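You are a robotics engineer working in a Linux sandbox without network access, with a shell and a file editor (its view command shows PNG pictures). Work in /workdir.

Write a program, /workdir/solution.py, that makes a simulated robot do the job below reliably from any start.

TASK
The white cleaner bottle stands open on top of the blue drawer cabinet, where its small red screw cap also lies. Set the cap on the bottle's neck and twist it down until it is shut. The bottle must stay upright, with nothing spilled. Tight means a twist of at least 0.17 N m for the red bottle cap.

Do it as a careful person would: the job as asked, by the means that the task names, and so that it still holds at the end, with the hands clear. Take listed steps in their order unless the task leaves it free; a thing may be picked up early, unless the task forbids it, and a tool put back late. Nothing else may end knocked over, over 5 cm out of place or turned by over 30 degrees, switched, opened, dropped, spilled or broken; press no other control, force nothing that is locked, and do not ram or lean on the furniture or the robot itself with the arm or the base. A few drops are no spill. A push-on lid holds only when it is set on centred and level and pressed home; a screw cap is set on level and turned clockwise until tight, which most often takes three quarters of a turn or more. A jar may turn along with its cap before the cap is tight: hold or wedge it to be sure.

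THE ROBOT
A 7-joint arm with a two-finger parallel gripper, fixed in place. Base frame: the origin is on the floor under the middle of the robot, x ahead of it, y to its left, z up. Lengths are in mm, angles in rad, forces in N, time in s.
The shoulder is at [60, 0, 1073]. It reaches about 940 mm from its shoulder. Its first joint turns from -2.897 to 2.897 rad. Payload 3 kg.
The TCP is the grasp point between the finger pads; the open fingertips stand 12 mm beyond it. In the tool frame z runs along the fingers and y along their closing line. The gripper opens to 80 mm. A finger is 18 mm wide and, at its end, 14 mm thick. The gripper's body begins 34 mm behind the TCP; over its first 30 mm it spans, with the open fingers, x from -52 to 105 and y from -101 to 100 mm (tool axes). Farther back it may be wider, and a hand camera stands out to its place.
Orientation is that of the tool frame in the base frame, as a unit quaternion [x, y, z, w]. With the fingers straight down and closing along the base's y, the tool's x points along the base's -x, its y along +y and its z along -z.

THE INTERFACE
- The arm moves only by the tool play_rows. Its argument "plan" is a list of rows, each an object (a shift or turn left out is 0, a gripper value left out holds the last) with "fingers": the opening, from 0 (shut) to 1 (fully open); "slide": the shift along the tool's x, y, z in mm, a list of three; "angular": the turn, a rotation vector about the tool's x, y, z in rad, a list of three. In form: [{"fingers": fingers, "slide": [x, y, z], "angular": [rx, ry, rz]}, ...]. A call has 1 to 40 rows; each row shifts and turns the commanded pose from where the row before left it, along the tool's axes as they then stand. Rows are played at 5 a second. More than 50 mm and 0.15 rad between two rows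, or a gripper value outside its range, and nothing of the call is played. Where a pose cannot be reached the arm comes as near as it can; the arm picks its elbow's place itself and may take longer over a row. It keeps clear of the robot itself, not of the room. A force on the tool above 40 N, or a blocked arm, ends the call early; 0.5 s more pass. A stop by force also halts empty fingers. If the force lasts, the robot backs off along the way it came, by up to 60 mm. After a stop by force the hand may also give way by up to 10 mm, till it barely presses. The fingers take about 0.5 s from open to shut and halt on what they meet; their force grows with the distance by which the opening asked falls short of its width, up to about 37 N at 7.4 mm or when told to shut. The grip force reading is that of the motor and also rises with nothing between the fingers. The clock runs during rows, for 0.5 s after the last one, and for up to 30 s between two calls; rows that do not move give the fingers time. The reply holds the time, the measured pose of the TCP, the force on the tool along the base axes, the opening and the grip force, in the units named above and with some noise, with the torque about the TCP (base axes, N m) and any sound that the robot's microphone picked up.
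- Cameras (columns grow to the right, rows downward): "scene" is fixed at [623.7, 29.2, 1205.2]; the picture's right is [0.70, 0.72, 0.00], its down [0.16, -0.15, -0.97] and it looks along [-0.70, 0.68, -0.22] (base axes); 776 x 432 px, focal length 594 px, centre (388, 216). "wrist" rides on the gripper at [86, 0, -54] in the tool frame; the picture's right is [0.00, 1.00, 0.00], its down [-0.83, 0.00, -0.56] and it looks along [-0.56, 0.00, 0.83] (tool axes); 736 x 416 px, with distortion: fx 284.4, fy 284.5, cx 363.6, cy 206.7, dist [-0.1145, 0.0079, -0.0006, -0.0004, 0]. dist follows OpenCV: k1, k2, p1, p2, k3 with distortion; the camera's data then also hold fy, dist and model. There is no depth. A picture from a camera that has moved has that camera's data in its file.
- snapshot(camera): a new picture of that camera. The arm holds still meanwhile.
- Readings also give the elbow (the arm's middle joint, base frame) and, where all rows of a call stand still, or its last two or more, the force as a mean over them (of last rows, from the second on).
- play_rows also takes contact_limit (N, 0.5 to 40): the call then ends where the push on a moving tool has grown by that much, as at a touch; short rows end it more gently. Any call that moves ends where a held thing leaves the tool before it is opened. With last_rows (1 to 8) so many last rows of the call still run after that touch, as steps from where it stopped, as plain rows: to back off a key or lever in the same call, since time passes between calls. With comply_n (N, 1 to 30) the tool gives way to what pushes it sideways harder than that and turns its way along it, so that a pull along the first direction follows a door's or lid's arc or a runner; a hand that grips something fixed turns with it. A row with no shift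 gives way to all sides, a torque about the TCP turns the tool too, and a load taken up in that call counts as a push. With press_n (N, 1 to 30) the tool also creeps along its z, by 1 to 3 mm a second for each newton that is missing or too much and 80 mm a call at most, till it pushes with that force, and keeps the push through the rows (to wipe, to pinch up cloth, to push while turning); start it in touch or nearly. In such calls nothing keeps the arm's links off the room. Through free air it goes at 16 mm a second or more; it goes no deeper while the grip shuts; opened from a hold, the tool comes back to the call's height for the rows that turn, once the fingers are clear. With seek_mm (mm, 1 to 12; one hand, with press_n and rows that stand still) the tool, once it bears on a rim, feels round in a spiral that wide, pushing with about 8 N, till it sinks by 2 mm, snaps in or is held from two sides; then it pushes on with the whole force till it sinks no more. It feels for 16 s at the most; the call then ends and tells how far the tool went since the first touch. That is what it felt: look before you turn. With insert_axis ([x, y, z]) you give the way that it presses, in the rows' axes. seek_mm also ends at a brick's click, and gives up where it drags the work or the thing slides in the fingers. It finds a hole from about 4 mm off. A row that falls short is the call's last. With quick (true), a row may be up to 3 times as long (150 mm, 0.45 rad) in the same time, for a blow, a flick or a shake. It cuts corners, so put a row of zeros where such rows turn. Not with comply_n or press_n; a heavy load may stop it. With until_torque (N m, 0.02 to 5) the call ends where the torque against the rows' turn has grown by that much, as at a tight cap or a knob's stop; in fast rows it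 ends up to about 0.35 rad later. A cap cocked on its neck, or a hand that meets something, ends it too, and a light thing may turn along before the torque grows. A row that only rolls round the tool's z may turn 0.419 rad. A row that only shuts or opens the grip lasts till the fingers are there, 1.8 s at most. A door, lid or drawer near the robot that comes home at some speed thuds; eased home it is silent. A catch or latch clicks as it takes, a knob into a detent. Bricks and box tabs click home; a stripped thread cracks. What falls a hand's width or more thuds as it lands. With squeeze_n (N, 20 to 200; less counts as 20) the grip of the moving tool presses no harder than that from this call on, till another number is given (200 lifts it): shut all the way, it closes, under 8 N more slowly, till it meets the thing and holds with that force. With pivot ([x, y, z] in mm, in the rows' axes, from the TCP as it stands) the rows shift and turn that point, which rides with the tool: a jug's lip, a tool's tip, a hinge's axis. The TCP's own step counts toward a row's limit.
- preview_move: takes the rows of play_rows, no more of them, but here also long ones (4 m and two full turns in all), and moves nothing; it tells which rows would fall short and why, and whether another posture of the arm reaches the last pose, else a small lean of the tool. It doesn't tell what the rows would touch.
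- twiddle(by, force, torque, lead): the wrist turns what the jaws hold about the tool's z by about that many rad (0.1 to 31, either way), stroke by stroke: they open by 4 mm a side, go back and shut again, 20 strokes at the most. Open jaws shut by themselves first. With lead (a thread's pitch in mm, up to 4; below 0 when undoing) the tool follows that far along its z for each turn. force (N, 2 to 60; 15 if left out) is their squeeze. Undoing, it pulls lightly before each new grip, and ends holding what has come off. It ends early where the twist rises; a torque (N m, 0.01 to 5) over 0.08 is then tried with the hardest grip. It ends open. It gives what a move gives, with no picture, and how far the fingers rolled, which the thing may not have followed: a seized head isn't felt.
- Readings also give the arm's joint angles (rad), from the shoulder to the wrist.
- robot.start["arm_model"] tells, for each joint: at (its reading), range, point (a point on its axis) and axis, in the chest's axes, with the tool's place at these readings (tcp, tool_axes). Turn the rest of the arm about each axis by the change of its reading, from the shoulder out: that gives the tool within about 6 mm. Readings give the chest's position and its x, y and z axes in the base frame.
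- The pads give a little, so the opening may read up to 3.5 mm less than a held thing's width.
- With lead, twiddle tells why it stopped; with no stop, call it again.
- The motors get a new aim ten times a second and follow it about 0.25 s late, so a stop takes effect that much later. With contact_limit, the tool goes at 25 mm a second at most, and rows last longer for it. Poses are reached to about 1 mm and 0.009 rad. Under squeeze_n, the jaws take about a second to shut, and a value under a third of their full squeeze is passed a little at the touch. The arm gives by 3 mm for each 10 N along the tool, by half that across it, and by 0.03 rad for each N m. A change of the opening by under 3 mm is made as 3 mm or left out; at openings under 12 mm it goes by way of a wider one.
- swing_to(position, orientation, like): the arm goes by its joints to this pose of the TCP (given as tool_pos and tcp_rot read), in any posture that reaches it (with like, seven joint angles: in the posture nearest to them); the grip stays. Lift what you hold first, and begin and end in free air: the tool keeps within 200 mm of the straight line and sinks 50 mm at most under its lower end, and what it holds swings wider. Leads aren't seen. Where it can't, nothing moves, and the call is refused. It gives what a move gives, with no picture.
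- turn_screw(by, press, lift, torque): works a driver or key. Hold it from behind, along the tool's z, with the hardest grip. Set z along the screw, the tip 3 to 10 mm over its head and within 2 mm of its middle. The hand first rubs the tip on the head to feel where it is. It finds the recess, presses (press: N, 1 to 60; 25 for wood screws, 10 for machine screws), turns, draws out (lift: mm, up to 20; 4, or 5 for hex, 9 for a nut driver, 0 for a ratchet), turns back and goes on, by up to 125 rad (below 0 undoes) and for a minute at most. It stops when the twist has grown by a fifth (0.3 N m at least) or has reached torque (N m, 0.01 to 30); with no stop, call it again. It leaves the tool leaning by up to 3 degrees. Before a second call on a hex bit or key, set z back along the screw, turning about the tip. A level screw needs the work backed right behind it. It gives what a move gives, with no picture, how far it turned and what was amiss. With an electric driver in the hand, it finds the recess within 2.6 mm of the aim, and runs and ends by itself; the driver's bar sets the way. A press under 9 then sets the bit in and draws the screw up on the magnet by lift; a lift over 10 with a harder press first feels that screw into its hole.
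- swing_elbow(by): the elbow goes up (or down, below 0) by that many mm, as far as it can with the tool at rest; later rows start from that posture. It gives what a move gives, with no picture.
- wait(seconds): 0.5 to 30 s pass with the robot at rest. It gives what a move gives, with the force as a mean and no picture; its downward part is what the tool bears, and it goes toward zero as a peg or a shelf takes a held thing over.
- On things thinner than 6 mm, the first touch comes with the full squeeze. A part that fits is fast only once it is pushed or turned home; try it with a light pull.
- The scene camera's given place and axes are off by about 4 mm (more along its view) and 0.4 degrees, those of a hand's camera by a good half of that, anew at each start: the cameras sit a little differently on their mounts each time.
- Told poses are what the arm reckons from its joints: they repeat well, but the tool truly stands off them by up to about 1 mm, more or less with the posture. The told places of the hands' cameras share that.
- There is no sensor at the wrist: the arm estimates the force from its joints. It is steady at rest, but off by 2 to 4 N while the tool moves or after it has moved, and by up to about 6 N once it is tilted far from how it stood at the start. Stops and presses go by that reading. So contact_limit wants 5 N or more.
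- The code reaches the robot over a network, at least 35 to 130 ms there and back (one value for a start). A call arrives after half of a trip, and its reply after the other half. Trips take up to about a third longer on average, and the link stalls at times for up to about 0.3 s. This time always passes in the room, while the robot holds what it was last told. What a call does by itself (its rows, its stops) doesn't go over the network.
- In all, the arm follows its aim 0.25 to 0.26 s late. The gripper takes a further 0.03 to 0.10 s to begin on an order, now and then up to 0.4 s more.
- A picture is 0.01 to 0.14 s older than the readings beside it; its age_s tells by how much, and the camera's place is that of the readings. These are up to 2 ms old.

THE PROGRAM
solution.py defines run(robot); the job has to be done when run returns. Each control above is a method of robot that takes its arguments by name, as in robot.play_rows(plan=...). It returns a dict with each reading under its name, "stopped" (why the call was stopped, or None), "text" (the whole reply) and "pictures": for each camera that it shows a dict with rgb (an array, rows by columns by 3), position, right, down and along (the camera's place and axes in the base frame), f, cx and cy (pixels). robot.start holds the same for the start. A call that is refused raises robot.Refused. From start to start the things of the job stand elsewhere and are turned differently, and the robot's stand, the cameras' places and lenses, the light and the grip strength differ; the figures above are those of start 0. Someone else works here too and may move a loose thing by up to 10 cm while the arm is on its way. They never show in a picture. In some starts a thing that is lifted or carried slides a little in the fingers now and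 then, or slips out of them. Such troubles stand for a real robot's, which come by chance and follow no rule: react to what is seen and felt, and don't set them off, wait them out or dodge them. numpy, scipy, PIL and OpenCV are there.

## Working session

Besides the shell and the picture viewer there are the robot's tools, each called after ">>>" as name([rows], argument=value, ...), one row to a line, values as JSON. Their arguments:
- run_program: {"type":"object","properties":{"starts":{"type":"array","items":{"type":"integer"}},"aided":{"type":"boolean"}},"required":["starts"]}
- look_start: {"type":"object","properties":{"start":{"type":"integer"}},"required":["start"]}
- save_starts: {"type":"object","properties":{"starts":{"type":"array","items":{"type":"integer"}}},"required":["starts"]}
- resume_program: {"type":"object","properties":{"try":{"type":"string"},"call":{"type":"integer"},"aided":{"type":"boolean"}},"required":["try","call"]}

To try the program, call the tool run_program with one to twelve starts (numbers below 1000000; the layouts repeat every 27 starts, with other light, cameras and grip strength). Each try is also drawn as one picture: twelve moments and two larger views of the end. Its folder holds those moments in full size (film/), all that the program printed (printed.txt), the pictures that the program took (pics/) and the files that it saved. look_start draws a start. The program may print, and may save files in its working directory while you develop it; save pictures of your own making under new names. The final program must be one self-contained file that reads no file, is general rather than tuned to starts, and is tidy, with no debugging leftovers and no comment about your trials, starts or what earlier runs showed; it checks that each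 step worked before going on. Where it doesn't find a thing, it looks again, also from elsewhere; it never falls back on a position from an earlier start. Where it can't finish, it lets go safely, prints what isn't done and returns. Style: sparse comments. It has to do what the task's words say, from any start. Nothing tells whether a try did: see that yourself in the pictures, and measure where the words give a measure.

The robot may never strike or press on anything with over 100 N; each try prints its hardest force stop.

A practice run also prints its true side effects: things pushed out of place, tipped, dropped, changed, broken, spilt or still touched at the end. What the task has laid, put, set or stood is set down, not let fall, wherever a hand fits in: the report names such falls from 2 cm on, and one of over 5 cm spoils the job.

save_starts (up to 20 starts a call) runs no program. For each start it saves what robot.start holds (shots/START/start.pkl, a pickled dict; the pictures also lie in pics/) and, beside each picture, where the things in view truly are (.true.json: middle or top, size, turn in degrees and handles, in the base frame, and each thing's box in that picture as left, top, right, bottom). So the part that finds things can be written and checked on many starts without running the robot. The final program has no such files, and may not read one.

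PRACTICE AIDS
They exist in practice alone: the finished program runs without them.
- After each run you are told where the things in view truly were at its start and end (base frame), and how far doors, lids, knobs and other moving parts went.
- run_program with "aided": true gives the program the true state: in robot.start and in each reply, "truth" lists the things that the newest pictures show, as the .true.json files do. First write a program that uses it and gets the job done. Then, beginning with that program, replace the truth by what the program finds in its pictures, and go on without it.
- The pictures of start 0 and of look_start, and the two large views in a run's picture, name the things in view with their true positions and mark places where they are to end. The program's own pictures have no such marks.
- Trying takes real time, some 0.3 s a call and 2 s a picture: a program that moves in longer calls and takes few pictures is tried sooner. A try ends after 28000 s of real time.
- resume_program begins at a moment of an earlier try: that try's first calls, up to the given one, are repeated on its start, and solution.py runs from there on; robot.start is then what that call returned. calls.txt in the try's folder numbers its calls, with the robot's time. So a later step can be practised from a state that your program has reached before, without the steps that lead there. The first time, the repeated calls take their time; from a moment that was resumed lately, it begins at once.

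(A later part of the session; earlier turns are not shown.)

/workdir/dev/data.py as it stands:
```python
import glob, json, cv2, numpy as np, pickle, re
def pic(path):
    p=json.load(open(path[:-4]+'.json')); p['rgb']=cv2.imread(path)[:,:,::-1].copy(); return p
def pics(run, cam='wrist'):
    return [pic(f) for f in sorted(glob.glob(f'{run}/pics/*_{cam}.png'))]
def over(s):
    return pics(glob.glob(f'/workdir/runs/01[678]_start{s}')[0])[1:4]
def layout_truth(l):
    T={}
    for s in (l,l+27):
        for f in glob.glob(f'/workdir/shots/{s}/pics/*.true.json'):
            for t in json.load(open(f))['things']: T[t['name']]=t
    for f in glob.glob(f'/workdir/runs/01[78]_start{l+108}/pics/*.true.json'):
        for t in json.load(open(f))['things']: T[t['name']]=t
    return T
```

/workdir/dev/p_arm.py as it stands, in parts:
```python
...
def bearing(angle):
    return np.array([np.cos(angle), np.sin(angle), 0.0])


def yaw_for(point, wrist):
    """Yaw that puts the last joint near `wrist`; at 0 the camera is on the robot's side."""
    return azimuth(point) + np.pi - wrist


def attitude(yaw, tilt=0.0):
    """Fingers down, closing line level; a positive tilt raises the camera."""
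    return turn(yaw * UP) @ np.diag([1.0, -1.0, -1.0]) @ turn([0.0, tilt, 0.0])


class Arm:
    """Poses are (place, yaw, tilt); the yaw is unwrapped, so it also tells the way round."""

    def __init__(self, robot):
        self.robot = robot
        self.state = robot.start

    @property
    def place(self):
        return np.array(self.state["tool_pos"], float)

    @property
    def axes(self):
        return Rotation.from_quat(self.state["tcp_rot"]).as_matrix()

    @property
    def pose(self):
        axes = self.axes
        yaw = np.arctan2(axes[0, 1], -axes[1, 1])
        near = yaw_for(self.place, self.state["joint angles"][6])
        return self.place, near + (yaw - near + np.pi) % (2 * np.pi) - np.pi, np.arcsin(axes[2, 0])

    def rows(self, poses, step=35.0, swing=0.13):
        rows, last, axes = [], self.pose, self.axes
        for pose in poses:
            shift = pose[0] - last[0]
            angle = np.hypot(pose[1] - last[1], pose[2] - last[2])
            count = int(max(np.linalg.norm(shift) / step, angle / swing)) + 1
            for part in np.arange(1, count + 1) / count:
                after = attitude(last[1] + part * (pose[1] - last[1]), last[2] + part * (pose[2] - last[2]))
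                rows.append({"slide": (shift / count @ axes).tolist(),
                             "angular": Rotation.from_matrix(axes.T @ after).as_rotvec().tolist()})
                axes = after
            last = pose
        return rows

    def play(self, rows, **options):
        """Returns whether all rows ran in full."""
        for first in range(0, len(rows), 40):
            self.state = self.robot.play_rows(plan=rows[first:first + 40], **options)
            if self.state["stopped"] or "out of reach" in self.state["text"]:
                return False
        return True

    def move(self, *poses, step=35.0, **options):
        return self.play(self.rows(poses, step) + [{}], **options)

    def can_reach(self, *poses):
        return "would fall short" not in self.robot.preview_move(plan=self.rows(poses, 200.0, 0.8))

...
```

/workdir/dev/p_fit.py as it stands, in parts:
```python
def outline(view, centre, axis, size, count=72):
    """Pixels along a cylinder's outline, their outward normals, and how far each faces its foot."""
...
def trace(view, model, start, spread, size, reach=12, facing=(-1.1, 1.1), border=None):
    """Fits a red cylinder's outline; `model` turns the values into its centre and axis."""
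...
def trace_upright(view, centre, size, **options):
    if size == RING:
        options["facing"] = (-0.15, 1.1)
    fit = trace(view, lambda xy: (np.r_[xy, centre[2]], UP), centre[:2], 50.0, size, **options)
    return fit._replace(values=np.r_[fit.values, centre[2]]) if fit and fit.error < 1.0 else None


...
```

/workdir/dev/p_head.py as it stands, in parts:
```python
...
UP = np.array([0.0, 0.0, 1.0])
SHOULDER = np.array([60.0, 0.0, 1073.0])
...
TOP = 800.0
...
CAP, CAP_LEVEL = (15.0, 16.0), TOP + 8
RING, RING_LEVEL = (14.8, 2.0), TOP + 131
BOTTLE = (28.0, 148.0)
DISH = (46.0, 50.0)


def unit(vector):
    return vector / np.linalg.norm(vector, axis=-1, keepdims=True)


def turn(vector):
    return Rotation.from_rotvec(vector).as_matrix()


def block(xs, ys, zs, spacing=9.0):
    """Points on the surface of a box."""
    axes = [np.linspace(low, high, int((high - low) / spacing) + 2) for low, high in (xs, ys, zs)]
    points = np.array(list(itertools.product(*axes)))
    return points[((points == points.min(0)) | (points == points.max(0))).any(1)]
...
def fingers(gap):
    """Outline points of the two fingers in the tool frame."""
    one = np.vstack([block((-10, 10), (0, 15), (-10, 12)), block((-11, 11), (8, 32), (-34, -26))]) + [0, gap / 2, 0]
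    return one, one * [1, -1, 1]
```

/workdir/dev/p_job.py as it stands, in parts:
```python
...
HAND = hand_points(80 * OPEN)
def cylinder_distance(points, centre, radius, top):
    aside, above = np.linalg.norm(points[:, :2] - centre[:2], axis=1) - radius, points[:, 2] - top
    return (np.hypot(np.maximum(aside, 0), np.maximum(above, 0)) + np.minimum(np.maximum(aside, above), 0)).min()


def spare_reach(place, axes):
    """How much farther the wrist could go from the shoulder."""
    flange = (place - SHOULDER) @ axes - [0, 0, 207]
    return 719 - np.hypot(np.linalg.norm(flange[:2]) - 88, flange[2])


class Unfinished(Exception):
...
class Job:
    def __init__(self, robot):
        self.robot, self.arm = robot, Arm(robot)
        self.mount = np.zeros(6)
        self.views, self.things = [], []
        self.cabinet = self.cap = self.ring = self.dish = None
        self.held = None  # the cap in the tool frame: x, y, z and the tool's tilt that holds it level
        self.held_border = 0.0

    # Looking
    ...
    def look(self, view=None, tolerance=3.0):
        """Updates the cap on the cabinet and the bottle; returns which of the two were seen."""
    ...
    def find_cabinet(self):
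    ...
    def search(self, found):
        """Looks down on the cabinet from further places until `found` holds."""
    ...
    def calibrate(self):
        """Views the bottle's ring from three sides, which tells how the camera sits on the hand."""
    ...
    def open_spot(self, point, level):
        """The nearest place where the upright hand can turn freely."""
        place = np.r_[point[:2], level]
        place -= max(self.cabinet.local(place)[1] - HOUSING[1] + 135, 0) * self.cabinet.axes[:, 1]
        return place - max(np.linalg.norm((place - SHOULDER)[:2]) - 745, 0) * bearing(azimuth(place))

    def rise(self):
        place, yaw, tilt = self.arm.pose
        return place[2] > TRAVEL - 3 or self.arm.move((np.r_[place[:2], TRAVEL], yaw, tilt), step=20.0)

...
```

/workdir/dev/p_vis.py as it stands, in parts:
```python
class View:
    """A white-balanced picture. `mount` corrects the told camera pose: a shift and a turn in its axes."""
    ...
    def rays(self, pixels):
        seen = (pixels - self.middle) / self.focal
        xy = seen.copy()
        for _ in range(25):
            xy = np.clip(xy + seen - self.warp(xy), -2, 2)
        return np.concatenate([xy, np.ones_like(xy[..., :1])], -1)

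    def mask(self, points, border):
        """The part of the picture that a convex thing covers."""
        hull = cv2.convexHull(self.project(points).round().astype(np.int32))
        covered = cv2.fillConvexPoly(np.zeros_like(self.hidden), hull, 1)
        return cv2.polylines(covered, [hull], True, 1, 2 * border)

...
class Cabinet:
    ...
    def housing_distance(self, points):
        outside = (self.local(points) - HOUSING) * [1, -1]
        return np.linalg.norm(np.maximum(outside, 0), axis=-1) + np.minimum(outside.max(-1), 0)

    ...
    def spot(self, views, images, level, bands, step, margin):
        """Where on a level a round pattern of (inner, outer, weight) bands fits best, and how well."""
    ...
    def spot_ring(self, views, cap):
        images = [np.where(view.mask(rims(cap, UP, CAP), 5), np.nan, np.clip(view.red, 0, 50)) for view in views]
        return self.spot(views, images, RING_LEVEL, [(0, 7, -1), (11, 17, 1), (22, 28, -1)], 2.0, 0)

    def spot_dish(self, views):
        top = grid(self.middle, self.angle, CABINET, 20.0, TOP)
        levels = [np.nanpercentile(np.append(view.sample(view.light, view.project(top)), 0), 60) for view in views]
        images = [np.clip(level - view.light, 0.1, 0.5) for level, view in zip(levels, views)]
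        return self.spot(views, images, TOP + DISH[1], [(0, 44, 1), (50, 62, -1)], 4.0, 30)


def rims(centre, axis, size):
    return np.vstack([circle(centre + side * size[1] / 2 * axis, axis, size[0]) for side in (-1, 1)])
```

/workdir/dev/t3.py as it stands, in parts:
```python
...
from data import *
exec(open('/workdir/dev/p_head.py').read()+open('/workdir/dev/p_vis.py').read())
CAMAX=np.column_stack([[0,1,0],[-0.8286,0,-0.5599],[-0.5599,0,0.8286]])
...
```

```bash
cd /workdir; python - <<'E'
s=open('dev/p_job.py').read()
s=s[:s.index('    def rise(self):')]+'''    def way(self, pose):
        """Waypoints to a pose above the things, turning the hand only where it has room."""
        place, yaw, tilt = self.arm.pose
        place[2] = max(place[2], TRAVEL)
        if abs(pose[1] - yaw) + abs(pose[2] - tilt) < 0.15 and np.linalg.norm((pose[0] - place)[:2]) < 20:
            return [pose]
        return [(self.open_spot(place, place[2]), yaw, 0.0), (self.open_spot(pose[0], pose[0][2]), pose[1], 0.0), pose]

    def rise(self):
        return self.arm.place[2] > TRAVEL - 3 or self.arm.move(at_level(self.arm.pose, TRAVEL), step=20.0)

    def travel(self, pose):
        return self.rise() and self.arm.move(*self.way(pose))

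    def clearance(self, pose):
        """The hand's least distance to the housing and, on a straight way down, to the things."""
        points = pose[0] + HAND @ attitude(*pose[1:]).T
        distances = [self.cabinet.housing_distance(points).min(), points[HAND[:, 2] < -20, 2].min() - TOP]
        if pose[0][2] < RING_LEVEL:
            distances += [cylinder_distance(points, self.ring.centre, BOTTLE[0], TOP + 124),
                          cylinder_distance(points, self.ring.centre, RING[0], TOP + BOTTLE[1])]
            if self.dish is not None:
                distances.append(cylinder_distance(points, self.dish, DISH[0] + 4, TOP + DISH[1]))
        return min(distances)

    def stroke(self, tilt):
        """The yaw from which the hand can turn clockwise on the bottle, and how far."""
        place = self.ring.centre + (SHUT + GRIP) * UP
        poses = [(place, yaw, tilt) for yaw in yaw_for(place, WRISTS)]
        labels, count = ndimage.label([in_reach(pose) and self.clearance(pose) > 12 for pose in poses])
        if not count:
            return None, 0.0
        free = WRISTS[labels == np.bincount(labels)[1:].argmax() + 1]
        first = np.clip(-STROKE / 2 - 0.2, free[0], max(free[-1] - STROKE, free[0]))
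        return yaw_for(place, first), min(free[-1] - first, STROKE)

    def tilt_costs(self):
        spans = {tilt: self.stroke(tilt)[1] for tilt in TILTS}
        return {tilt: 25 * abs(tilt) + 15 * max(1.3 - span, 0) for tilt, span in spans.items() if span > 0.2}

    def plan_grasp(self, centre):
        """A pose round the cap that is clear of everything and can also turn on the bottle."""
        options = []
        for tilt, cost in self.tilt_costs().items():
            place = np.r_[centre[:2], max(CAP_LEVEL + GRIP, TOP + 12 * np.cos(tilt) + 10 * abs(np.sin(tilt)) + 1.7)]
            for wrist in WRISTS:
                pose = (place, yaw_for(place, wrist), tilt)
                room = self.clearance(pose) if in_reach(pose) else 0
                behind_camera = (self.ring.centre - place) @ bearing(pose[1]) > 40
                if room > 3:
                    options.append((cost + 200 / min(room, 25) + abs(wrist + 0.4) + 3 * behind_camera, pose))
        for cost, pose in sorted(options, key=lambda option: option[0])[:15]:
            debug("grasp option", cost, pose, self.clearance(pose), self.stroke(pose[2]))
            if self.arm.can_reach(*self.way(at_level(pose, TRAVEL)), pose):
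                return pose
        return None

    # Fetching the cap

    def find_dish(self):
        centre, score = self.cabinet.spot_dish(self.views[-5:])
        debug("dish", centre, score)
        self.dish = centre if score > 0.06 else None

    def pick(self):
        """One go at grasping the cap; gives up early if something has been moved."""
        if not self.search(lambda: self.cap is not None):
            raise Unfinished("the cap was not found on the cabinet")
        self.find_dish()
        self.rise()
        cap, ring, pose = self.cap, self.ring, self.plan_grasp(self.cap.centre)
        if pose is None:
            raise Unfinished("there is no room to grasp the cap")
        self.travel(at_level(pose, TRAVEL))
        self.arm.grip(OPEN)
        self.look()
        self.find_dish()
        for height in (45.0, 0.0):
            if self.cap is not cap or self.ring is not ring or self.clearance(pose) < 1:
                return False
            pose = (np.r_[cap.centre[:2], pose[0][2]], *pose[1:])
            if not self.arm.move(at_level(pose, pose[0][2] + height), step=5.0, contact_limit=8):
                return False
            if not height:
                self.arm.settle(pose)
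            if not self.look()[0]:
                self.cap = None
                return False
        if self.cap is not cap:
            return False
        self.arm.grip(0.0, squeeze_n=20)
        view = self.snapshot()
        fit = trace_upright(view, cap.centre, CAP)
        if not self.arm.holding or fit is None:
            self.arm.grip(OPEN)
            return False
        self.cap = None
        self.held = np.r_[(fit.values - self.arm.place) @ self.arm.axes, self.arm.pose[2]]
        self.held_border = fit.border
        self.held_bias = self.trace_held(view).values - self.held
        debug("held", self.held, self.held_bias, fit.border, fit.error, fit.values - cap.centre)
        return True

    def cap_centre(self):
        return self.arm.place + self.arm.axes @ self.held[:3]

    def cap_pose(self, centre, yaw):
        """The pose that holds the cap level at `centre`."""
        return centre - attitude(yaw, self.held[3]) @ self.held[:3], yaw, self.held[3]

    def trace_held(self, view):
        place, axes = self.arm.place, self.arm.axes
        return trace(view, lambda v: (place + axes @ v[:3], axes @ attitude(0.0, v[3])[2]), self.held,
                     np.array([2.0, 0.5, 2.0, 0.1]), CAP, reach=24, border=self.held_border)

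    def check_hold(self, view):
        """Follows any slip in the fingers; returns whether the cap is still well held."""
        fit = self.trace_held(view) if self.arm.holding else None
        debug("hold", fit and (fit.values - self.held_bias - self.held, fit.error, len(fit.planes)))
        if fit is None or fit.error > 1.5:
            return False
        slip = fit.values - self.held_bias - self.held
        if np.linalg.norm(slip[:3]) > 0.8 or abs(slip[3]) > 0.04:
            self.held = self.held + slip
        return True

    def put_down(self):
        """Sets a held cap back on the cabinet and opens the hand."""
        if self.arm.holding:
            self.rise()
            spots = [self.cabinet.middle + self.cabinet.axes @ [x, y, 0] for x in (0, -100, 100, -180, 180) for y in (80, 160)]
            poses = [self.cap_pose(np.r_[spot[:2], CAP_LEVEL], yaw) for spot in spots for yaw in yaw_for(spot, WRISTS[::4])]
            pose = max(filter(in_reach, poses), key=lambda pose: min(self.clearance(pose), 50) - abs(pose[1] - self.arm.pose[1]))
            self.travel(at_level(pose, TRAVEL))
            self.arm.move(at_level(pose, pose[0][2] + 20), step=5.0, contact_limit=8)
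            self.arm.move(at_level(pose, pose[0][2] - 5), step=2.0, contact_limit=6)
        self.arm.grip(OPEN)
        self.held = self.cap = None
        self.rise()

    # Setting it on the neck

    def hover(self):
        """Brings the cap down to just above the neck, watching both; returns the yaw, or None."""
        for _ in range(5):
            ring, (yaw, _) = self.ring, self.stroke(self.held[3])
            if yaw is None:
                return None
            self.travel(at_level(self.cap_pose(ring.centre, yaw), TRAVEL))
            for height in (None, 18.0, 5.0):
                if height:
                    self.arm.move(self.cap_pose(ring.centre + (ON_RIM + height) * UP, yaw), step=10.0)
                view = self.snapshot()
                if not self.check_hold(view):
                    return None
                if not self.look(view)[1]:
                    self.find_ring()
                    break
                if self.ring is not ring:
                    break
            else:
                return yaw
        return None

    def find_ring(self):
        count = len(self.ring.sightings)
        old = self.ring
        if not self.search(lambda: self.ring is not old or len(old.sightings) > count):
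            raise Unfinished("the bottle was lost from view")

    def seat(self):
        """Lowers the cap on the neck; where it lands on the rim, it is lifted and tried close by."""
        yaw = self.hover()
        if yaw is None:
            return False
        neck = self.ring.centre.copy()
        for along, across in PECKS:
            target = neck + along * bearing(yaw) + across * bearing(yaw + np.pi / 2)
            self.arm.settle(self.cap_pose(target + (ON_RIM + 3.5) * UP, yaw))
            self.free_load = self.arm.load
            for _ in range(3):
                self.arm.move(self.cap_pose(target + (SHUT - 3) * UP, yaw), step=2.0, contact_limit=6)
                height = self.cap_centre()[2] - neck[2]
                debug("touch", along, across, height, self.cap_centre() - neck, self.arm.state["wrist_force"], self.arm.state["stopped"])
                if height < ON_RIM + 1:
                    break
            if not self.arm.holding:
                return False
            if height < SHUT + 5:
                return True
            self.arm.move(at_level(self.arm.pose, self.arm.place[2] + 5), step=3.0)
        return False

    # Screwing it down

    def twist(self, angle, rows, push=0.0, **options):
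        """Turns the cap clockwise about its own axis while going down by `push`."""
        down = -self.arm.axes[2]
        if "press_n" in options:
            options["insert_axis"] = down.tolist()
        row = {"fingers": 0.0, "slide": (down * push / rows).tolist(), "angular": (down * angle / rows).tolist()}
        done = self.arm.play([row] * rows, pivot=self.held[:3].tolist(), squeeze_n=200, **options)
        debug("twist", round(angle, 2), round(push, 1), options.get("press_n"), self.cap_centre() - self.ring.centre, self.arm.state["wrist_force"], self.arm.state["wrist_torque"], self.arm.state["finger_gap"], self.arm.state["stopped"])
        return done

    def bear_down(self, angle):
        """Twists while pressing the bottle on the cabinet so that it holds, and returns the twist.

        The torque reading has an offset, so the twist is taken as what fades while the hand rests.
        """
        if self.arm.load < 25:
            self.twist(0.0, 8, press_n=28)
        for _ in range(3):
            push = np.clip(0.4 * (PRESS - np.linalg.norm(self.arm.state["wrist_force"])), -2.0, 2.0)
            if not self.twist(angle / 3, 5, push):
                return 0.0
        strained = self.arm.state["wrist_torque"][2]
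        self.arm.wait(7.0)
        self.arm.wait(1.0)
        debug("gauge", strained - self.arm.state["wrist_torque"][2], self.arm.state["wrist_force"])
        return strained - self.arm.state["wrist_torque"][2]

    def release(self):
        """Takes the press off, without lifting the bottle, and opens the fingers."""
        for _ in range(3):
            load = self.arm.load - self.free_load
            if load > 6:
                self.twist(0.0, 4, -0.4 * (load - 3))
        centre = self.cap_centre()
        self.arm.grip(OPEN)
        self.held = None
        self.ring.centre[:2] = centre[:2]

    def inspect(self):
        """Finds the capped bottle again; returns the cap's height over the ring, or None."""
        view = self.snapshot()
        whole = (CAP[0], SHUT + 9)
        fit = trace_upright(view, self.ring.centre + (SHUT + 7) / 2 * UP, whole, reach=20)
        if fit is not None:
            fit = trace_upright(view, np.r_[fit.values[:2], self.ring.centre[2]], RING, reach=0)
        if fit is None:
            return None
        debug("inspect", fit.values - self.ring.centre, fit.error, fit.border)
        self.ring.centre = ring = fit.values
        fit = trace(view, lambda z: (ring + z * UP, UP), [SHUT], 10.0, CAP, reach=5, facing=(-1.1, -0.4), border=self.held_border)
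        debug("cap height", fit and (fit.values, fit.error))
        return fit and fit.values[0]

    def regrip(self):
        """Takes hold of the cap again at the start of a stroke; returns the stroke's length."""
        costs = self.tilt_costs()
        if not costs:
            raise Unfinished("there is no room to turn the cap")
        tilt = min(costs, key=costs.get)
        yaw, span = self.stroke(tilt)
        pose = (self.ring.centre + (SHUT + GRIP + 1 + 4 * abs(tilt)) * UP, yaw, tilt)
        if abs(tilt - self.arm.pose[2]) > 0.05:
            self.travel(at_level(pose, TRAVEL))
        else:
            self.arm.move(at_level(self.arm.pose, pose[0][2] + 25), at_level(pose, pose[0][2] + 25), step=15.0)
        for level in (pose[0][2] + 25, None):
            if level:
                self.arm.move(at_level(pose, level), step=15.0)
            height = self.inspect() if level else height
        if height is None:
            raise Unfinished("the cap was not seen on the bottle")
        centre = self.ring.centre + np.clip(height, SHUT, SHUT + 3) * UP
        pose = (centre + (GRIP + 4 * abs(tilt)) * UP, yaw, tilt)
        self.arm.move(at_level(pose, pose[0][2] + 20), pose, step=5.0, contact_limit=8)
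        self.arm.settle(pose)
        self.free_load = self.arm.load
        self.arm.grip(0.0, squeeze_n=20)
        if not self.arm.holding:
            raise Unfinished("the cap could not be gripped on the bottle")
        self.held = np.r_[(centre - self.arm.place) @ self.arm.axes * [1, 0, 1], tilt]
        return span

    def tighten(self):
        turned, span = 0.0, self.stroke(self.held[3])[1]
        self.twist(0.0, 5, press_n=10)
        for _ in range(24):
            if turned < FREE_TURN:
                self.twist(span, int(span / 0.11) + 1, press_n=10)
                turned += span
            else:
                steps = max(round(span / 0.6), 1)
                for _ in range(steps):
                    turned += span / steps
                    if self.bear_down(span / steps) >= TIGHT:
                        self.release()
                        return
            if turned > 16:
                break
            self.release()
            span = self.regrip()
        raise Unfinished("the cap is on the bottle but did not come tight")

    def do(self):
        self.find_cabinet()
        self.calibrate()
        for _ in range(10):
            if not self.pick():
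                self.rise()
            elif self.seat():
                break
            else:
                self.put_down()
        else:
            raise Unfinished("the cap could not be set on the bottle")
        self.on_bottle = True
        self.tighten()
        self.arm.move(at_level(self.arm.pose, self.arm.place[2] + 25), step=10.0)
        height = self.inspect()
        if height is None or height > SHUT + 2:
            raise Unfinished("the cap turned tight but does not look fully down")

    def let_go(self):
        if self.held is not None:
            self.release() if self.on_bottle else self.put_down()
        if self.cabinet is not None:
            self.travel((self.open_spot(self.arm.place, 1120), self.arm.pose[1], 0.0))


def run(robot):
    job = Job(robot)
    try:
        job.do()
        print("The cap is on the bottle and tight.")
    except (Unfinished, robot.Refused) as trouble:
        print("Not done:", trouble)
    try:
        job.let_go()
    except robot.Refused as trouble:
        print("The hand could not be taken clear:", trouble)
'''
s=s.replace('''def spare_reach(place, axes):
    """How much farther the wrist could go from the shoulder."""
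    flange = (place - SHOULDER) @ axes - [0, 0, 207]
    return 719 - np.hypot(np.linalg.norm(flange[:2]) - 88, flange[2])
''','''def at_level(pose, level):
    return np.r_[pose[0][:2], level], pose[1], pose[2]


def in_reach(pose):
    """Whether the wrist stays within the arm's length, at the pose and lifted from it."""
    flange = ([pose[0], at_level(pose, TRAVEL)[0]] - SHOULDER) @ attitude(*pose[1:]) - [0, 0, 207]
    return np.hypot(np.linalg.norm(flange[:, :2], axis=1) - 88, flange[:, 2]).max() < 700
''')
s=s.replace('''        self.held_border = 0.0
''','''        self.held_border = self.held_bias = self.free_load = 0.0
        self.on_bottle = False
''')
open('dev/p_job.py','w').write(s)

s=open('dev/p_arm.py').read()
s=s.replace('''    def rows(self, poses''','''    @property
    def load(self):
        return self.state["wrist_force"][2]

    @property
    def holding(self):
        return 24 < self.state["finger_gap"] < 34

    def rows(self, poses''')
s=s.replace('''    def can_reach(''','''    def settle(self, pose):
        for _ in range(4):
            if np.linalg.norm(pose[0] - self.place) > 0.3:
                self.move(pose, step=3.0)
                debug("settle", self.place - pose[0], self.pose[1] - pose[1], self.pose[2] - pose[2], self.axes[2, 1])

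    def grip(self, opening, **options):
        self.play([{"fingers": opening}, {}], **options)

    def wait(self, seconds):
        self.state = self.robot.wait(seconds=seconds)

    def can_reach(''')
open('dev/p_arm.py','w').write(s)

s=open('dev/p_head.py').read()
s=s.replace('''DISH = (46.0, 50.0)
''','''DISH = (46.0, 50.0)

# Heights of the cap's middle over the ring, and of the TCP over the cap's middle
ON_RIM, SHUT, GRIP = 25.0, 13.0, 6.0
TRAVEL = TOP + 200
OPEN = 0.6

WRISTS = np.arange(-3.2, 1.55, 0.1)
TILTS = np.radians([0, -8, 8, -14, 14, -20, 20, -25, 28, 36])
PECKS = [(0, 0), (1, 0), (-1, 0), (0, 1), (0, -1), (2, 0), (-2, 0), (1.3, 1.1), (-1.3, -1.1), (1.3, -1.1), (-1.3, 1.1)]
STROKE = 1.9
FREE_TURN = 3.3
PRESS = 35.0
TIGHT = 0.2
''')
open('dev/p_head.py','w').write(s)

s=open('dev/p_vis.py').read()
s=s.replace('''        images = [np.where(view.mask(rims(cap, UP, CAP), 5), np.nan, np.clip(view.red, 0, 50)) for view in views]
''','''        images = [np.clip(view.red, 0, 50) for view in views]
        if cap is not None:
            images = [np.where(view.mask(rims(cap, UP, CAP), 5), np.nan, image) for view, image in zip(views, images)]
''')
s+='''

def cap_guesses(view):
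    """Red patches that could be the cap lying on the cabinet, each with a measure of doubt."""
    red = cv2.GaussianBlur(view.red, (0, 0), 0.7)
    labels, _ = ndimage.label(red > 14, np.ones((3, 3)))
    for index, box in enumerate(ndimage.find_objects(labels), 1):
        patch = np.where(labels[box] == index, red[box], 0)
        pixels = (np.argwhere(patch > max(14, 0.3 * patch.max()))[:, ::-1] + [box[1].start, box[0].start]).astype(np.float32)
        if len(pixels) < 8 or patch.max() < 45:
            continue
        ray = view.told_axes @ view.rays(pixels.mean(0))
        centre = view.told_place + ray * (CAP_LEVEL - view.told_place[2]) / min(ray[2], -1e-3)
        if np.linalg.norm((centre - SHOULDER)[:2]) < 950:
            expected = cv2.contourArea(outline(view, centre, UP, CAP)[0].astype(np.float32))
            solid = len(pixels) / (cv2.contourArea(cv2.convexHull(pixels)) + 1)
            yield abs(np.log(len(pixels) / (1.15 * expected + 1))) + 2 * max(0.95 - solid, 0) + (patch.max() < 80), centre
'''
open('dev/p_vis.py','w').write(s)
E
cat > dev/p_dbg.py <<'E'


_log = open("debug.txt", "w")
def debug(*items):
    def fmt(x):
        if isinstance(x, np.ndarray): return str(np.round(x, 3 if abs(x).max(initial=0) < 10 else 2).tolist())
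        if isinstance(x, (float, np.floating)): return f"{x:.3f}"
        if isinstance(x, (tuple, list)): return "(" + " ".join(map(fmt, x)) + ")"
        return str(x)
    _log.write(" ".join(map(fmt, items)) + "\n"); _log.flush()
_play = Arm.play
def _logged(self, rows, **options):
    done = _play(self, rows, **options)
    if not done: debug("STOP", self.state["t"], self.place, self.state["stopped"], [l[:150] for l in self.state["text"].split("\n") if "reach" in l], self.state["joint angles"])
    return done
Arm.play = _logged
_snap = Job.snapshot
def _snapped(self):
    r = self.robot.snapshot(camera="wrist")
    class R:
        def snapshot(s, camera): return r
    real, self.robot = self.robot, R()
    view = _snap(self); self.robot = real
    debug("PIC", self.arm.state["t"], self.arm.pose, self.arm.state["joint angles"][6], [(t["name"][:7], t["centre"], t.get("tilt")) for t in r.get("truth", []) if t["name"] in ("cleaner bottle", "red bottle cap", "steel dish")])
    return view
Job.snapshot = _snapped
E
cat > dev/build.sh <<'E'
cd /workdir; cat dev/p_head.py dev/p_vis.py dev/p_fit.py dev/p_arm.py dev/p_job.py dev/p_dbg.py > solution.py; python -m pyflakes solution.py 2>/dev/null; python -m py_compile solution.py
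E
sh dev/build.sh
python - <<'E'
import sys; sys.path.insert(0,'/workdir/dev')
from data import *
exec(''.join(open(f'/workdir/dev/p_{n}.py').read() for n in ('head','vis','fit','arm')))
import pickle
bad=0
for f in sorted(glob.glob('/workdir/runs/01[678]_start*'))+[f'/workdir/shots/{i}' for i in range(40)]:
    s=int(re.findall(r'\d+',f)[-1]); b=layout_truth(s%27)['cleaner bottle']['centre']
    g=sorted([g for c in('scene','wrist') for g in cap_guesses(View(pic(f'{f}/pics/000_{c}.png'),np.zeros(6)))],key=lambda g:g[0])
    if not g or np.linalg.norm((g[0][1]-b)[:2])>290: print(s,[(round(float(e),2),p.round()) for e,p in g[:3]],b)
E
```

```text
(no output)
```

>>> run_program(starts=[0], aided=true)

```text
start 0: the program ran to its end; ended at 141 s after 85 calls; force stops 0; side effects: none; picture: runs/019_start0/film.png
truly, at the start (base frame, mm): cleaner bottle middle [71.0, 594.0, 874.0], turned -27.0 degrees; sponge middle [-140.0, 580.0, 736.0]
truly, at the end (base frame, mm): cleaner bottle middle [69.0, 598.0, 874.0], turned -55.0 degrees; red bottle cap middle [69.0, 598.0, 944.0], turned 54.0 degrees; blue wiping cloth middle [242.0, 482.0, 801.0], its own corners [[116.0, 360.0, 801.0], [355.0, 355.0, 802.0], [362.0, 597.0, 801.0], [123.0, 601.0, 801.0]], 100% lying open; tub lid middle [-140.0, 750.0, 776.0], turned 0.0 degrees; sponge middle [-140.0, 580.0, 736.0]
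truly, parts that move: top cabinet drawer slides from 0 (shut) to 420 (open) mm: 0 at the start, 0 to 0 on the way, 0 at the end
The cap is on the bottle and tight.
```

```bash
cd /workdir; grep -v '^note' runs/019_start0/debug.txt | cut -c1-230
```

```text
PIC 4.700 ([170.0, 363.9, 1199.9] 3.717 -0.000) 0.499 ((cleaner (71.000 594.000 874.000) 0))
PIC 6.800 ([169.9, 363.8, 1200.0] 4.419 0.003) -0.134 ((cleaner (71.000 594.000 874.000) 0))
PIC 8.900 ([170.3, 363.7, 1199.9] 5.118 -0.001) -0.773 ((cleaner (71.000 594.000 874.000) 0))
look [-0.0, 0.003, -0.005, 0.0, 0.0, 0.0] [263.39, 667.54, 808.0] [72.8, 592.47, 931.0]
look [2.052, 0.638, 0.1, 0.0, 0.002, 0.001] [261.84, 670.84, 808.05] [71.49, 595.89, 930.91]
look [2.255, 0.177, -0.132, 0.0, 0.003, 0.001] [261.25, 670.74, 808.08] [70.95, 595.75, 930.88]
PIC 12.600 ([69.4, 596.0, 1026.3] 5.697 -0.006) -0.953 ((cleaner (71.000 594.000 874.000) 0) (red bot (261.000 670.000 808.000) 0) (steel d (381.000 770.000 825.000) 0))
look [1.939, 0.446, -0.805, 0.001, 0.005, -0.003] [260.01, 671.63, 807.87] [69.76, 595.59, 930.99]
PIC 15.700 ([70.3, 595.2, 1024.5] 4.695 0.003) 0.042 ((cleaner (71.000 594.000 874.000) 0) (red bot (261.000 670.000 808.000) 0) (steel d (381.000 770.000 825.000) 0))
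look [2.672, -0.138, -0.21, 0.0, 0.003, -0.002] [260.01, 670.84, 807.78] [70.11, 594.8, 931.21]
PIC 18.700 ([70.4, 594.9, 1025.5] 3.693 -0.004) 1.025 ((cleaner (71.000 594.000 874.000) 0) (red bot (261.000 670.000 808.000) 0) (steel d (381.000 770.000 825.000) 0))
look [2.483, -0.098, -0.284, 0.0, 0.003, -0.002] [260.24, 670.8, 807.85] [70.26, 594.94, 931.15]
dish [378.32, 758.12, 850.0] 0.200
grasp option 9.300 ([260.24, 670.8, 814.0] 6.122 0.000) 29.636 (5.845 1.900)
PIC 25.400 ([260.3, 670.9, 1000.3] 6.123 0.000) -1.595 ((cleaner (71.000 594.000 874.000) 0) (red bot (261.000 670.000 808.000) 0) (steel d (381.000 770.000 825.000) 0))
look [2.518, -0.067, -0.329, 0.0, 0.003, -0.002] [260.26, 670.98, 807.78] [70.21, 594.95, 931.21]
dish [374.32, 758.12, 850.0] 0.211
PIC 32.200 ([259.6, 670.8, 858.2] 6.123 0.000) -1.564 ((cleaner (71.000 594.000 874.000) 0) (red bot (261.000 670.000 808.000) 0) (steel d (381.000 770.000 825.000) 0))
look [2.625, -0.075, -0.457, 0.0, 0.003, -0.003] [260.34, 671.12, 807.76] [70.15, 594.95, 931.21]
settle [0.161, 0.782, -0.1] 0.001 0.000 0.000
settle [-0.139, -0.818, 0.2] 0.001 0.000 0.000
settle [-0.039, 0.682, -0.1] 0.001 0.000 0.000
settle [-0.039, -0.918, -0.2] 0.001 0.000 0.000
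PIC 39.100 ([260.3, 670.2, 813.8] 6.123 0.000) -1.552 ((cleaner (71.000 594.000 874.000) 0) (red bot (261.000 670.000 808.000) 0) (steel d (381.000 770.000 825.000) 0))
look [2.564, -0.06, -0.402, 0.0, 0.003, -0.002] [260.3, 671.07, 807.75] [70.18, 594.95, 931.22]
PIC 41.100 ([260.3, 670.2, 813.6] 6.123 -0.002) -1.552 ((cleaner (71.000 594.000 874.000) 0) (red bot (261.000 670.000 808.000) 0) (steel d (381.000 770.000 825.000) 0))
held [-0.31, -0.918, 5.849, -0.002] [-0.063, -0.001, 0.05, 0.001] 0.358 0.096 [-0.17, 0.087, 0.0]
PIC 46.500 ([69.7, 594.1, 1000.2] 5.846 -0.003) -1.079 ((cleaner (71.000 594.000 874.000) 0) (red bot (70.000 594.000 994.000) 0) (steel d (381.000 770.000 825.000) 0))
hold ([0.193, 0.164, -0.322, 0.016] 0.101 32)
look [2.568, -0.093, -0.382, 0.0, 0.003, -0.002] None [70.15, 594.93, 931.28]
PIC 48.100 ([69.8, 594.3, 980.2] 5.846 -0.001) -1.061 ((cleaner (71.000 594.000 874.000) 0) (red bot (71.000 594.000 975.000) 0) (steel d (381.000 770.000 825.000) 0))
hold ([0.064, -0.034, -0.378, 0.028] 0.116 32)
look [2.638, -0.079, -0.423, 0.0, 0.003, -0.002] None [70.13, 594.97, 931.28]
PIC 49.500 ([69.8, 594.4, 967.4] 5.846 -0.001) -1.054 ((cleaner (71.000 594.000 874.000) 0) (red bot (70.000 594.000 962.000) 0) (steel d (381.000 770.000 825.000) 0))
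hold ([0.258, 0.004, -0.133, 0.038] 0.147 32)
look [2.672, -0.075, -0.507, 0.0, 0.003, -0.002] None [70.12, 594.98, 931.22]
settle [0.875, -0.717, 0.331] 0.000 -0.001 0.003
settle [0.275, 0.083, -0.669] 0.000 -0.001 0.003
settle [-0.825, 0.483, 0.731] 0.000 0.001 -0.006
settle [0.175, 0.083, -0.269] 0.000 -0.001 0.003
STOP 56.400 [69.7, 594.1, 952.2] stopped in row 10: the force on the tool changed by as much as was asked; the commanded pose now lies on the row's line, as far along as the tool got () (1.164 0.300 0.407 2.025 -0.150 0.848 -1.049
touch 0 0 15.129 [-0.34, 0.07, 15.13] (-0.200 0.700 0.300) stopped in row 10: the force on the tool changed by as much as was asked; the commanded pose now lies on the row's line, as far along as the tool got
twist 0.000 0.000 10 [-0.24, 0.17, 15.13] (-1.000 -0.300 9.200) (-0.150 0.150 0.050) 28.800 None
twist 1.900 0.000 10 [0.58, -0.19, 14.03] (-1.900 -3.500 9.600) (-0.050 -0.130 -0.180) 28.800 None
twist 0.000 -2.900 None [0.57, -0.38, 14.03] (-1.700 -2.100 6.000) (0.080 -0.130 -0.210) 28.800 None
twist 0.000 -1.400 None [0.87, -0.38, 14.03] (-1.700 -1.400 2.400) (0.130 -0.110 -0.210) 28.800 None
PIC 71.400 ([70.6, 594.6, 976.8] 5.837 -0.002) -1.047 ((cleaner (70.000 595.000 874.000) 0) (red bot (70.000 595.000 945.000) 0) (steel d (381.000 770.000 825.000) 0))
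inspect [-2.017, 1.1, 0.0] 0.195 -0.044
cap height ([13.77] 0.112)
settle [0.423, -0.707, -0.389] 0.002 -0.004 -0.001
settle [-0.277, 0.393, -0.689] 0.004 0.004 0.001
settle [-0.277, 0.093, 0.511] -0.007 -0.002 -0.002
settle [-0.277, 0.093, 0.411] 0.004 -0.002 -0.002
twist 1.900 0.000 10 [0.43, 1.18, 12.57] (2.800 -2.200 10.800) (-0.140 -0.050 -0.120) 28.600 None
twist 0.000 -3.400 None [-0.27, 1.1, 12.78] (2.600 -0.400 5.100) (-0.050 -0.090 -0.160) 28.600 None
PIC 92.100 ([68.5, 597.0, 976.5] 5.842 -0.002) -1.044 ((cleaner (69.000 596.000 874.000) 0) (red bot (69.000 596.000 944.000) 0) (steel d (381.000 770.000 825.000) 0))
inspect [-0.096, 0.264, 0.0] 0.182 0.081
cap height ([12.72] 0.141)
settle [0.586, -0.266, 0.279] 0.002 0.000 0.000
settle [-0.614, 0.234, -0.221] -0.006 0.000 0.000
settle [0.086, -0.466, -0.421] 0.002 0.000 0.000
settle [0.386, -0.066, 0.279] 0.002 0.000 0.000
twist 0.000 0.000 28 [-0.27, 1.18, 12.9] (0.200 -7.600 28.700) (-0.260 0.020 -0.030) 28.600 None
twist 0.210 2.000 None [-0.71, 2.42, 12.9] (0.400 -7.000 31.100) (-0.160 0.140 -0.050) 28.600 None
twist 0.210 1.200 None [-0.4, 2.79, 12.7] (-0.200 -5.100 32.300) (-0.120 0.030 -0.100) 28.600 None
twist 0.210 0.900 None [-0.71, 2.63, 12.5] (0.200 -5.400 35.400) (-0.260 0.120 0.000) 28.600 None
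gauge 0.020 (0.200 -4.400 34.700)
twist 0.210 0.000 None [-1.27, 3.57, 12.3] (-2.000 -3.500 33.600) (0.020 0.050 0.170) 28.600 None
twist 0.210 0.500 None [-2.28, 4.5, 12.0] (-3.100 0.400 31.200) (0.000 0.170 0.180) 28.600 None
twist 0.210 1.500 None [-1.12, 4.99, 11.9] (-2.200 -0.400 34.500) (-0.110 0.170 0.200) 28.600 None
gauge 0.230 (-1.100 1.000 33.400)
twist 0.000 -12.900 None [-0.92, 3.47, 12.1] (-1.400 3.600 11.400) (0.170 0.220 0.030) 28.600 None
twist 0.000 -4.100 None [-1.01, 2.31, 12.0] (-0.900 2.600 4.400) (0.000 0.170 -0.060) 28.600 None
twist 0.000 -1.300 None [-0.32, 1.39, 11.9] (-0.500 2.300 2.900) (-0.070 0.180 -0.080) 28.600 None
PIC 138.300 ([67.9, 597.6, 971.9] 4.581 0.010) 0.178 ((cleaner (69.000 598.000 874.000) 0) (red bot (69.000 598.000 944.000) 0) (steel d (381.000 770.000 825.000) 0))
inspect [-0.642, 0.843, 0.0] 0.157 0.076
cap height ([12.03] 0.132)
```

View /workdir/runs/019_start0/film.png

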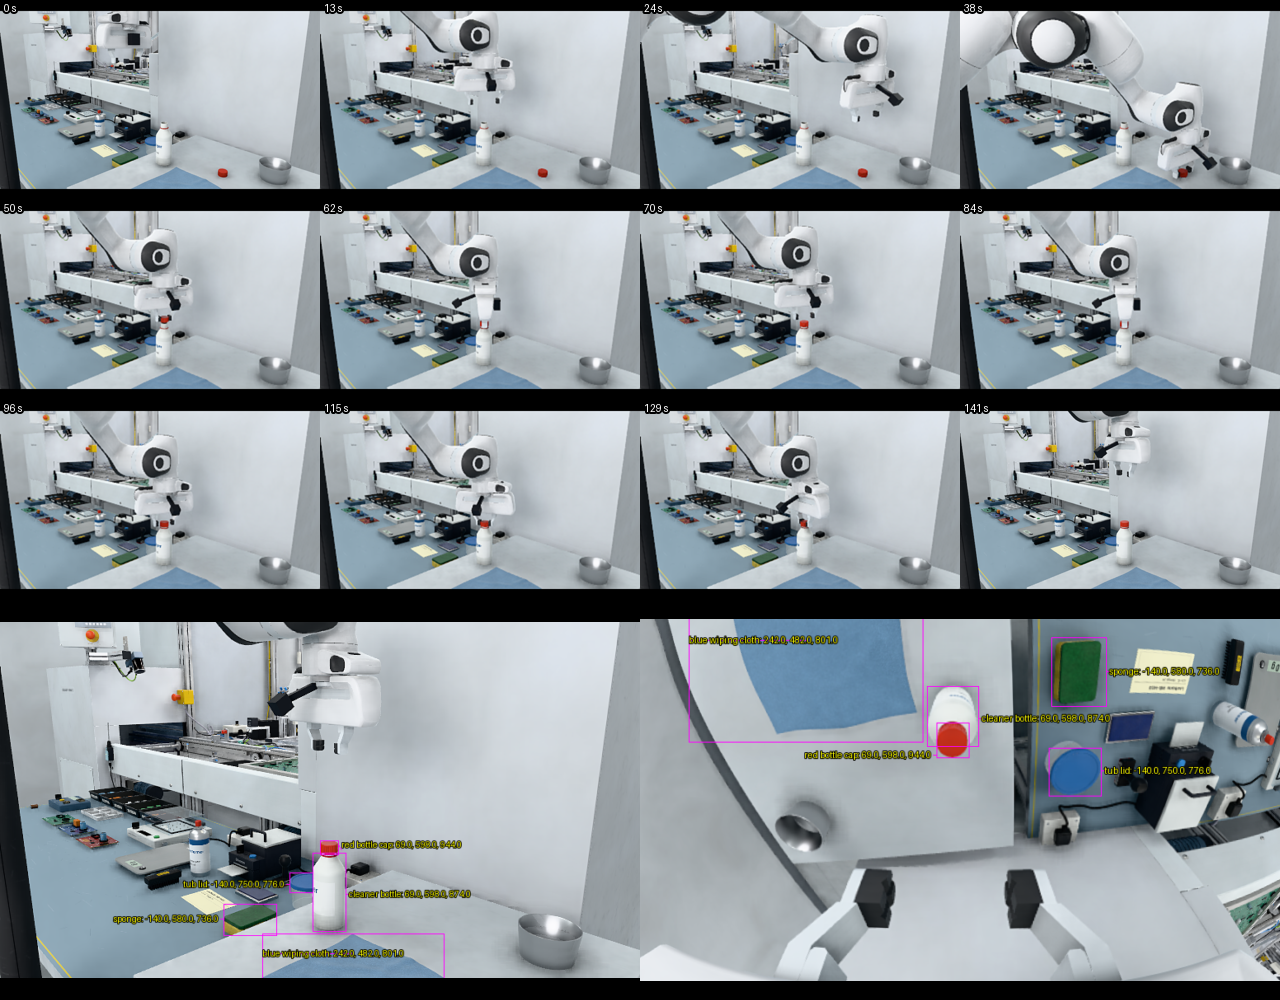

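```bash
cd /workdir; python - <<'E'
s=open('dev/p_arm.py').read()
i=s.index('    def settle('); j=s.index('    def grip(')
s=s[:i]+'''    def settle(self, pose):
        """Corrects the place, always arriving from above so that the joints' play stays the same."""
        for _ in range(5):
            self.move(at_level(pose, pose[0][2] + 4), pose, step=3.0)
            debug("settle", self.place - pose[0], self.pose[1] - pose[1], self.pose[2] - pose[2], self.axes[2, 1])
            if np.linalg.norm((pose[0] - self.place)[:2]) < 0.35:
                break

'''+s[j:]
open('dev/p_arm.py','w').write(s)
s=open('dev/p_job.py').read()
s=s.replace('''            if not height:
                self.arm.settle(pose)
''','').replace('''        self.arm.settle(pose)
        self.free_load''','''        self.free_load''')
open('dev/p_job.py','w').write(s)
E
sed -i 's/ON_RIM, SHUT, GRIP = 25.0, 13.0, 6.0/ON_RIM, SHUT, GRIP = 24.5, 12.5, 6.0/' dev/p_head.py
cat > dev/show.sh <<'E'
grep -v '^note\|^look' $1/debug.txt | sed 's/stopped in row \([0-9]*\): the force on the tool changed.*got/touch@\1/; s/\.000//g; s/(steel d ([^)]*) [0-9]*)//' | cut -c1-${2:-200}
E
sh dev/build.sh
```

```text
(no output)
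```

>>> run_program(starts=[6,12,17,26], aided=true)

```text
start 6: the program ran to its end; ended at 179 s after 91 calls; force stops 0; side effects: none; picture: runs/020_start6/film.png
truly, at the start (base frame, mm): cleaner bottle middle [18.0, 820.0, 874.0], turned 132.0 degrees
truly, at the end (base frame, mm): cleaner bottle middle [14.0, 821.0, 874.0], turned 77.0 degrees; red bottle cap middle [14.0, 821.0, 944.0], turned 79.0 degrees; tub lid middle [-140.0, 800.0, 776.0], turned 0.0 degrees; steel dish middle [220.0, 889.0, 825.0], turned 0.0 degrees; parts tub middle [-140.0, 800.0, 749.0], turned 0.0 degrees; sponge middle [-140.0, 630.0, 736.0]; blue wiping cloth middle [242.0, 532.0, 801.0], its own corners [[116.0, 410.0, 801.0], [355.0, 405.0, 802.0], [362.0, 647.0, 801.0], [123.0, 651.0, 801.0]], 100% lying open
truly, parts that move: print button slides from 0 (shut) to 3 (open) mm: -0 at the start, -0 to -0 on the way, -0 at the end; label printer lid turns from 0 (shut) to 100 (open) degrees: -0 at the start, -0 to -0 on the way, -0 at the end
The cap is on the bottle and tight.

start 12: the program ran to its end; ended at 359 s after 197 calls; force stops 0; side effects: none; picture: runs/020_start12/film.png
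truly, at the start (base frame, mm): cleaner bottle middle [425.0, 402.0, 874.0], turned -147.0 degrees; steel dish middle [396.0, 509.0, 825.0], turned -135.0 degrees
truly, at the end (base frame, mm): cleaner bottle middle [425.0, 402.0, 874.0], turned -147.0 degrees; red bottle cap middle [529.0, 673.0, 808.0], turned 132.0 degrees; steel dish middle [396.0, 509.0, 825.0], turned -135.0 degrees; blue wiping cloth middle [276.0, 797.0, 801.0], its own corners [[278.0, 972.0, 801.0], [106.0, 806.0, 802.0], [272.0, 630.0, 801.0], [444.0, 796.0, 801.0]], 100% lying open
Not done: the cap could not be set on the bottle

start 17: the program ran to its end; ended at 141 s after 75 calls; force stops 0; side effects: none; picture: runs/020_start17/film.png
truly, at the start (base frame, mm): cleaner bottle middle [144.0, 703.0, 874.0], turned 95.0 degrees; sponge middle [-90.0, 580.0, 736.0]
truly, at the end (base frame, mm): cleaner bottle middle [157.0, 706.0, 874.0], turned 32.0 degrees; red bottle cap middle [157.0, 706.0, 944.0], turned 14.0 degrees; steel dish middle [323.0, 770.0, 825.0], turned 0.0 degrees; blue wiping cloth middle [292.0, 482.0, 801.0], its own corners [[166.0, 360.0, 801.0], [405.0, 355.0, 802.0], [412.0, 597.0, 801.0], [173.0, 601.0, 801.0]], 100% lying open; tub lid middle [-90.0, 750.0, 776.0], turned 0.0 degrees
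truly, parts that move: top cabinet drawer slides from 0 (shut) to 420 (open) mm: 0 at the start, 0 to 0 on the way, 0 at the end
The cap is on the bottle and tight.

start 26: the program ran to its end; ended at 230 s after 124 calls; force stops 0; side effects: none; picture: runs/020_start26/film.png
truly, at the start (base frame, mm): cleaner bottle middle [216.0, 797.0, 874.0], turned 1.0 degrees
truly, at the end (base frame, mm): cleaner bottle middle [216.0, 797.0, 874.0], turned 1.0 degrees; red bottle cap middle [199.0, 720.0, 808.0], turned 0.0 degrees; steel dish middle [319.0, 820.0, 825.0], turned 0.0 degrees; blue wiping cloth middle [242.0, 532.0, 801.0], its own corners [[116.0, 410.0, 801.0], [355.0, 405.0, 802.0], [362.0, 647.0, 801.0], [123.0, 651.0, 801.0]], 100% lying open
truly, parts that move: top cabinet drawer slides from 0 (shut) to 420 (open) mm: 0 at the start, 0 to 0 on the way, 0 at the end
Not done: the cap could not be set on the bottle
```

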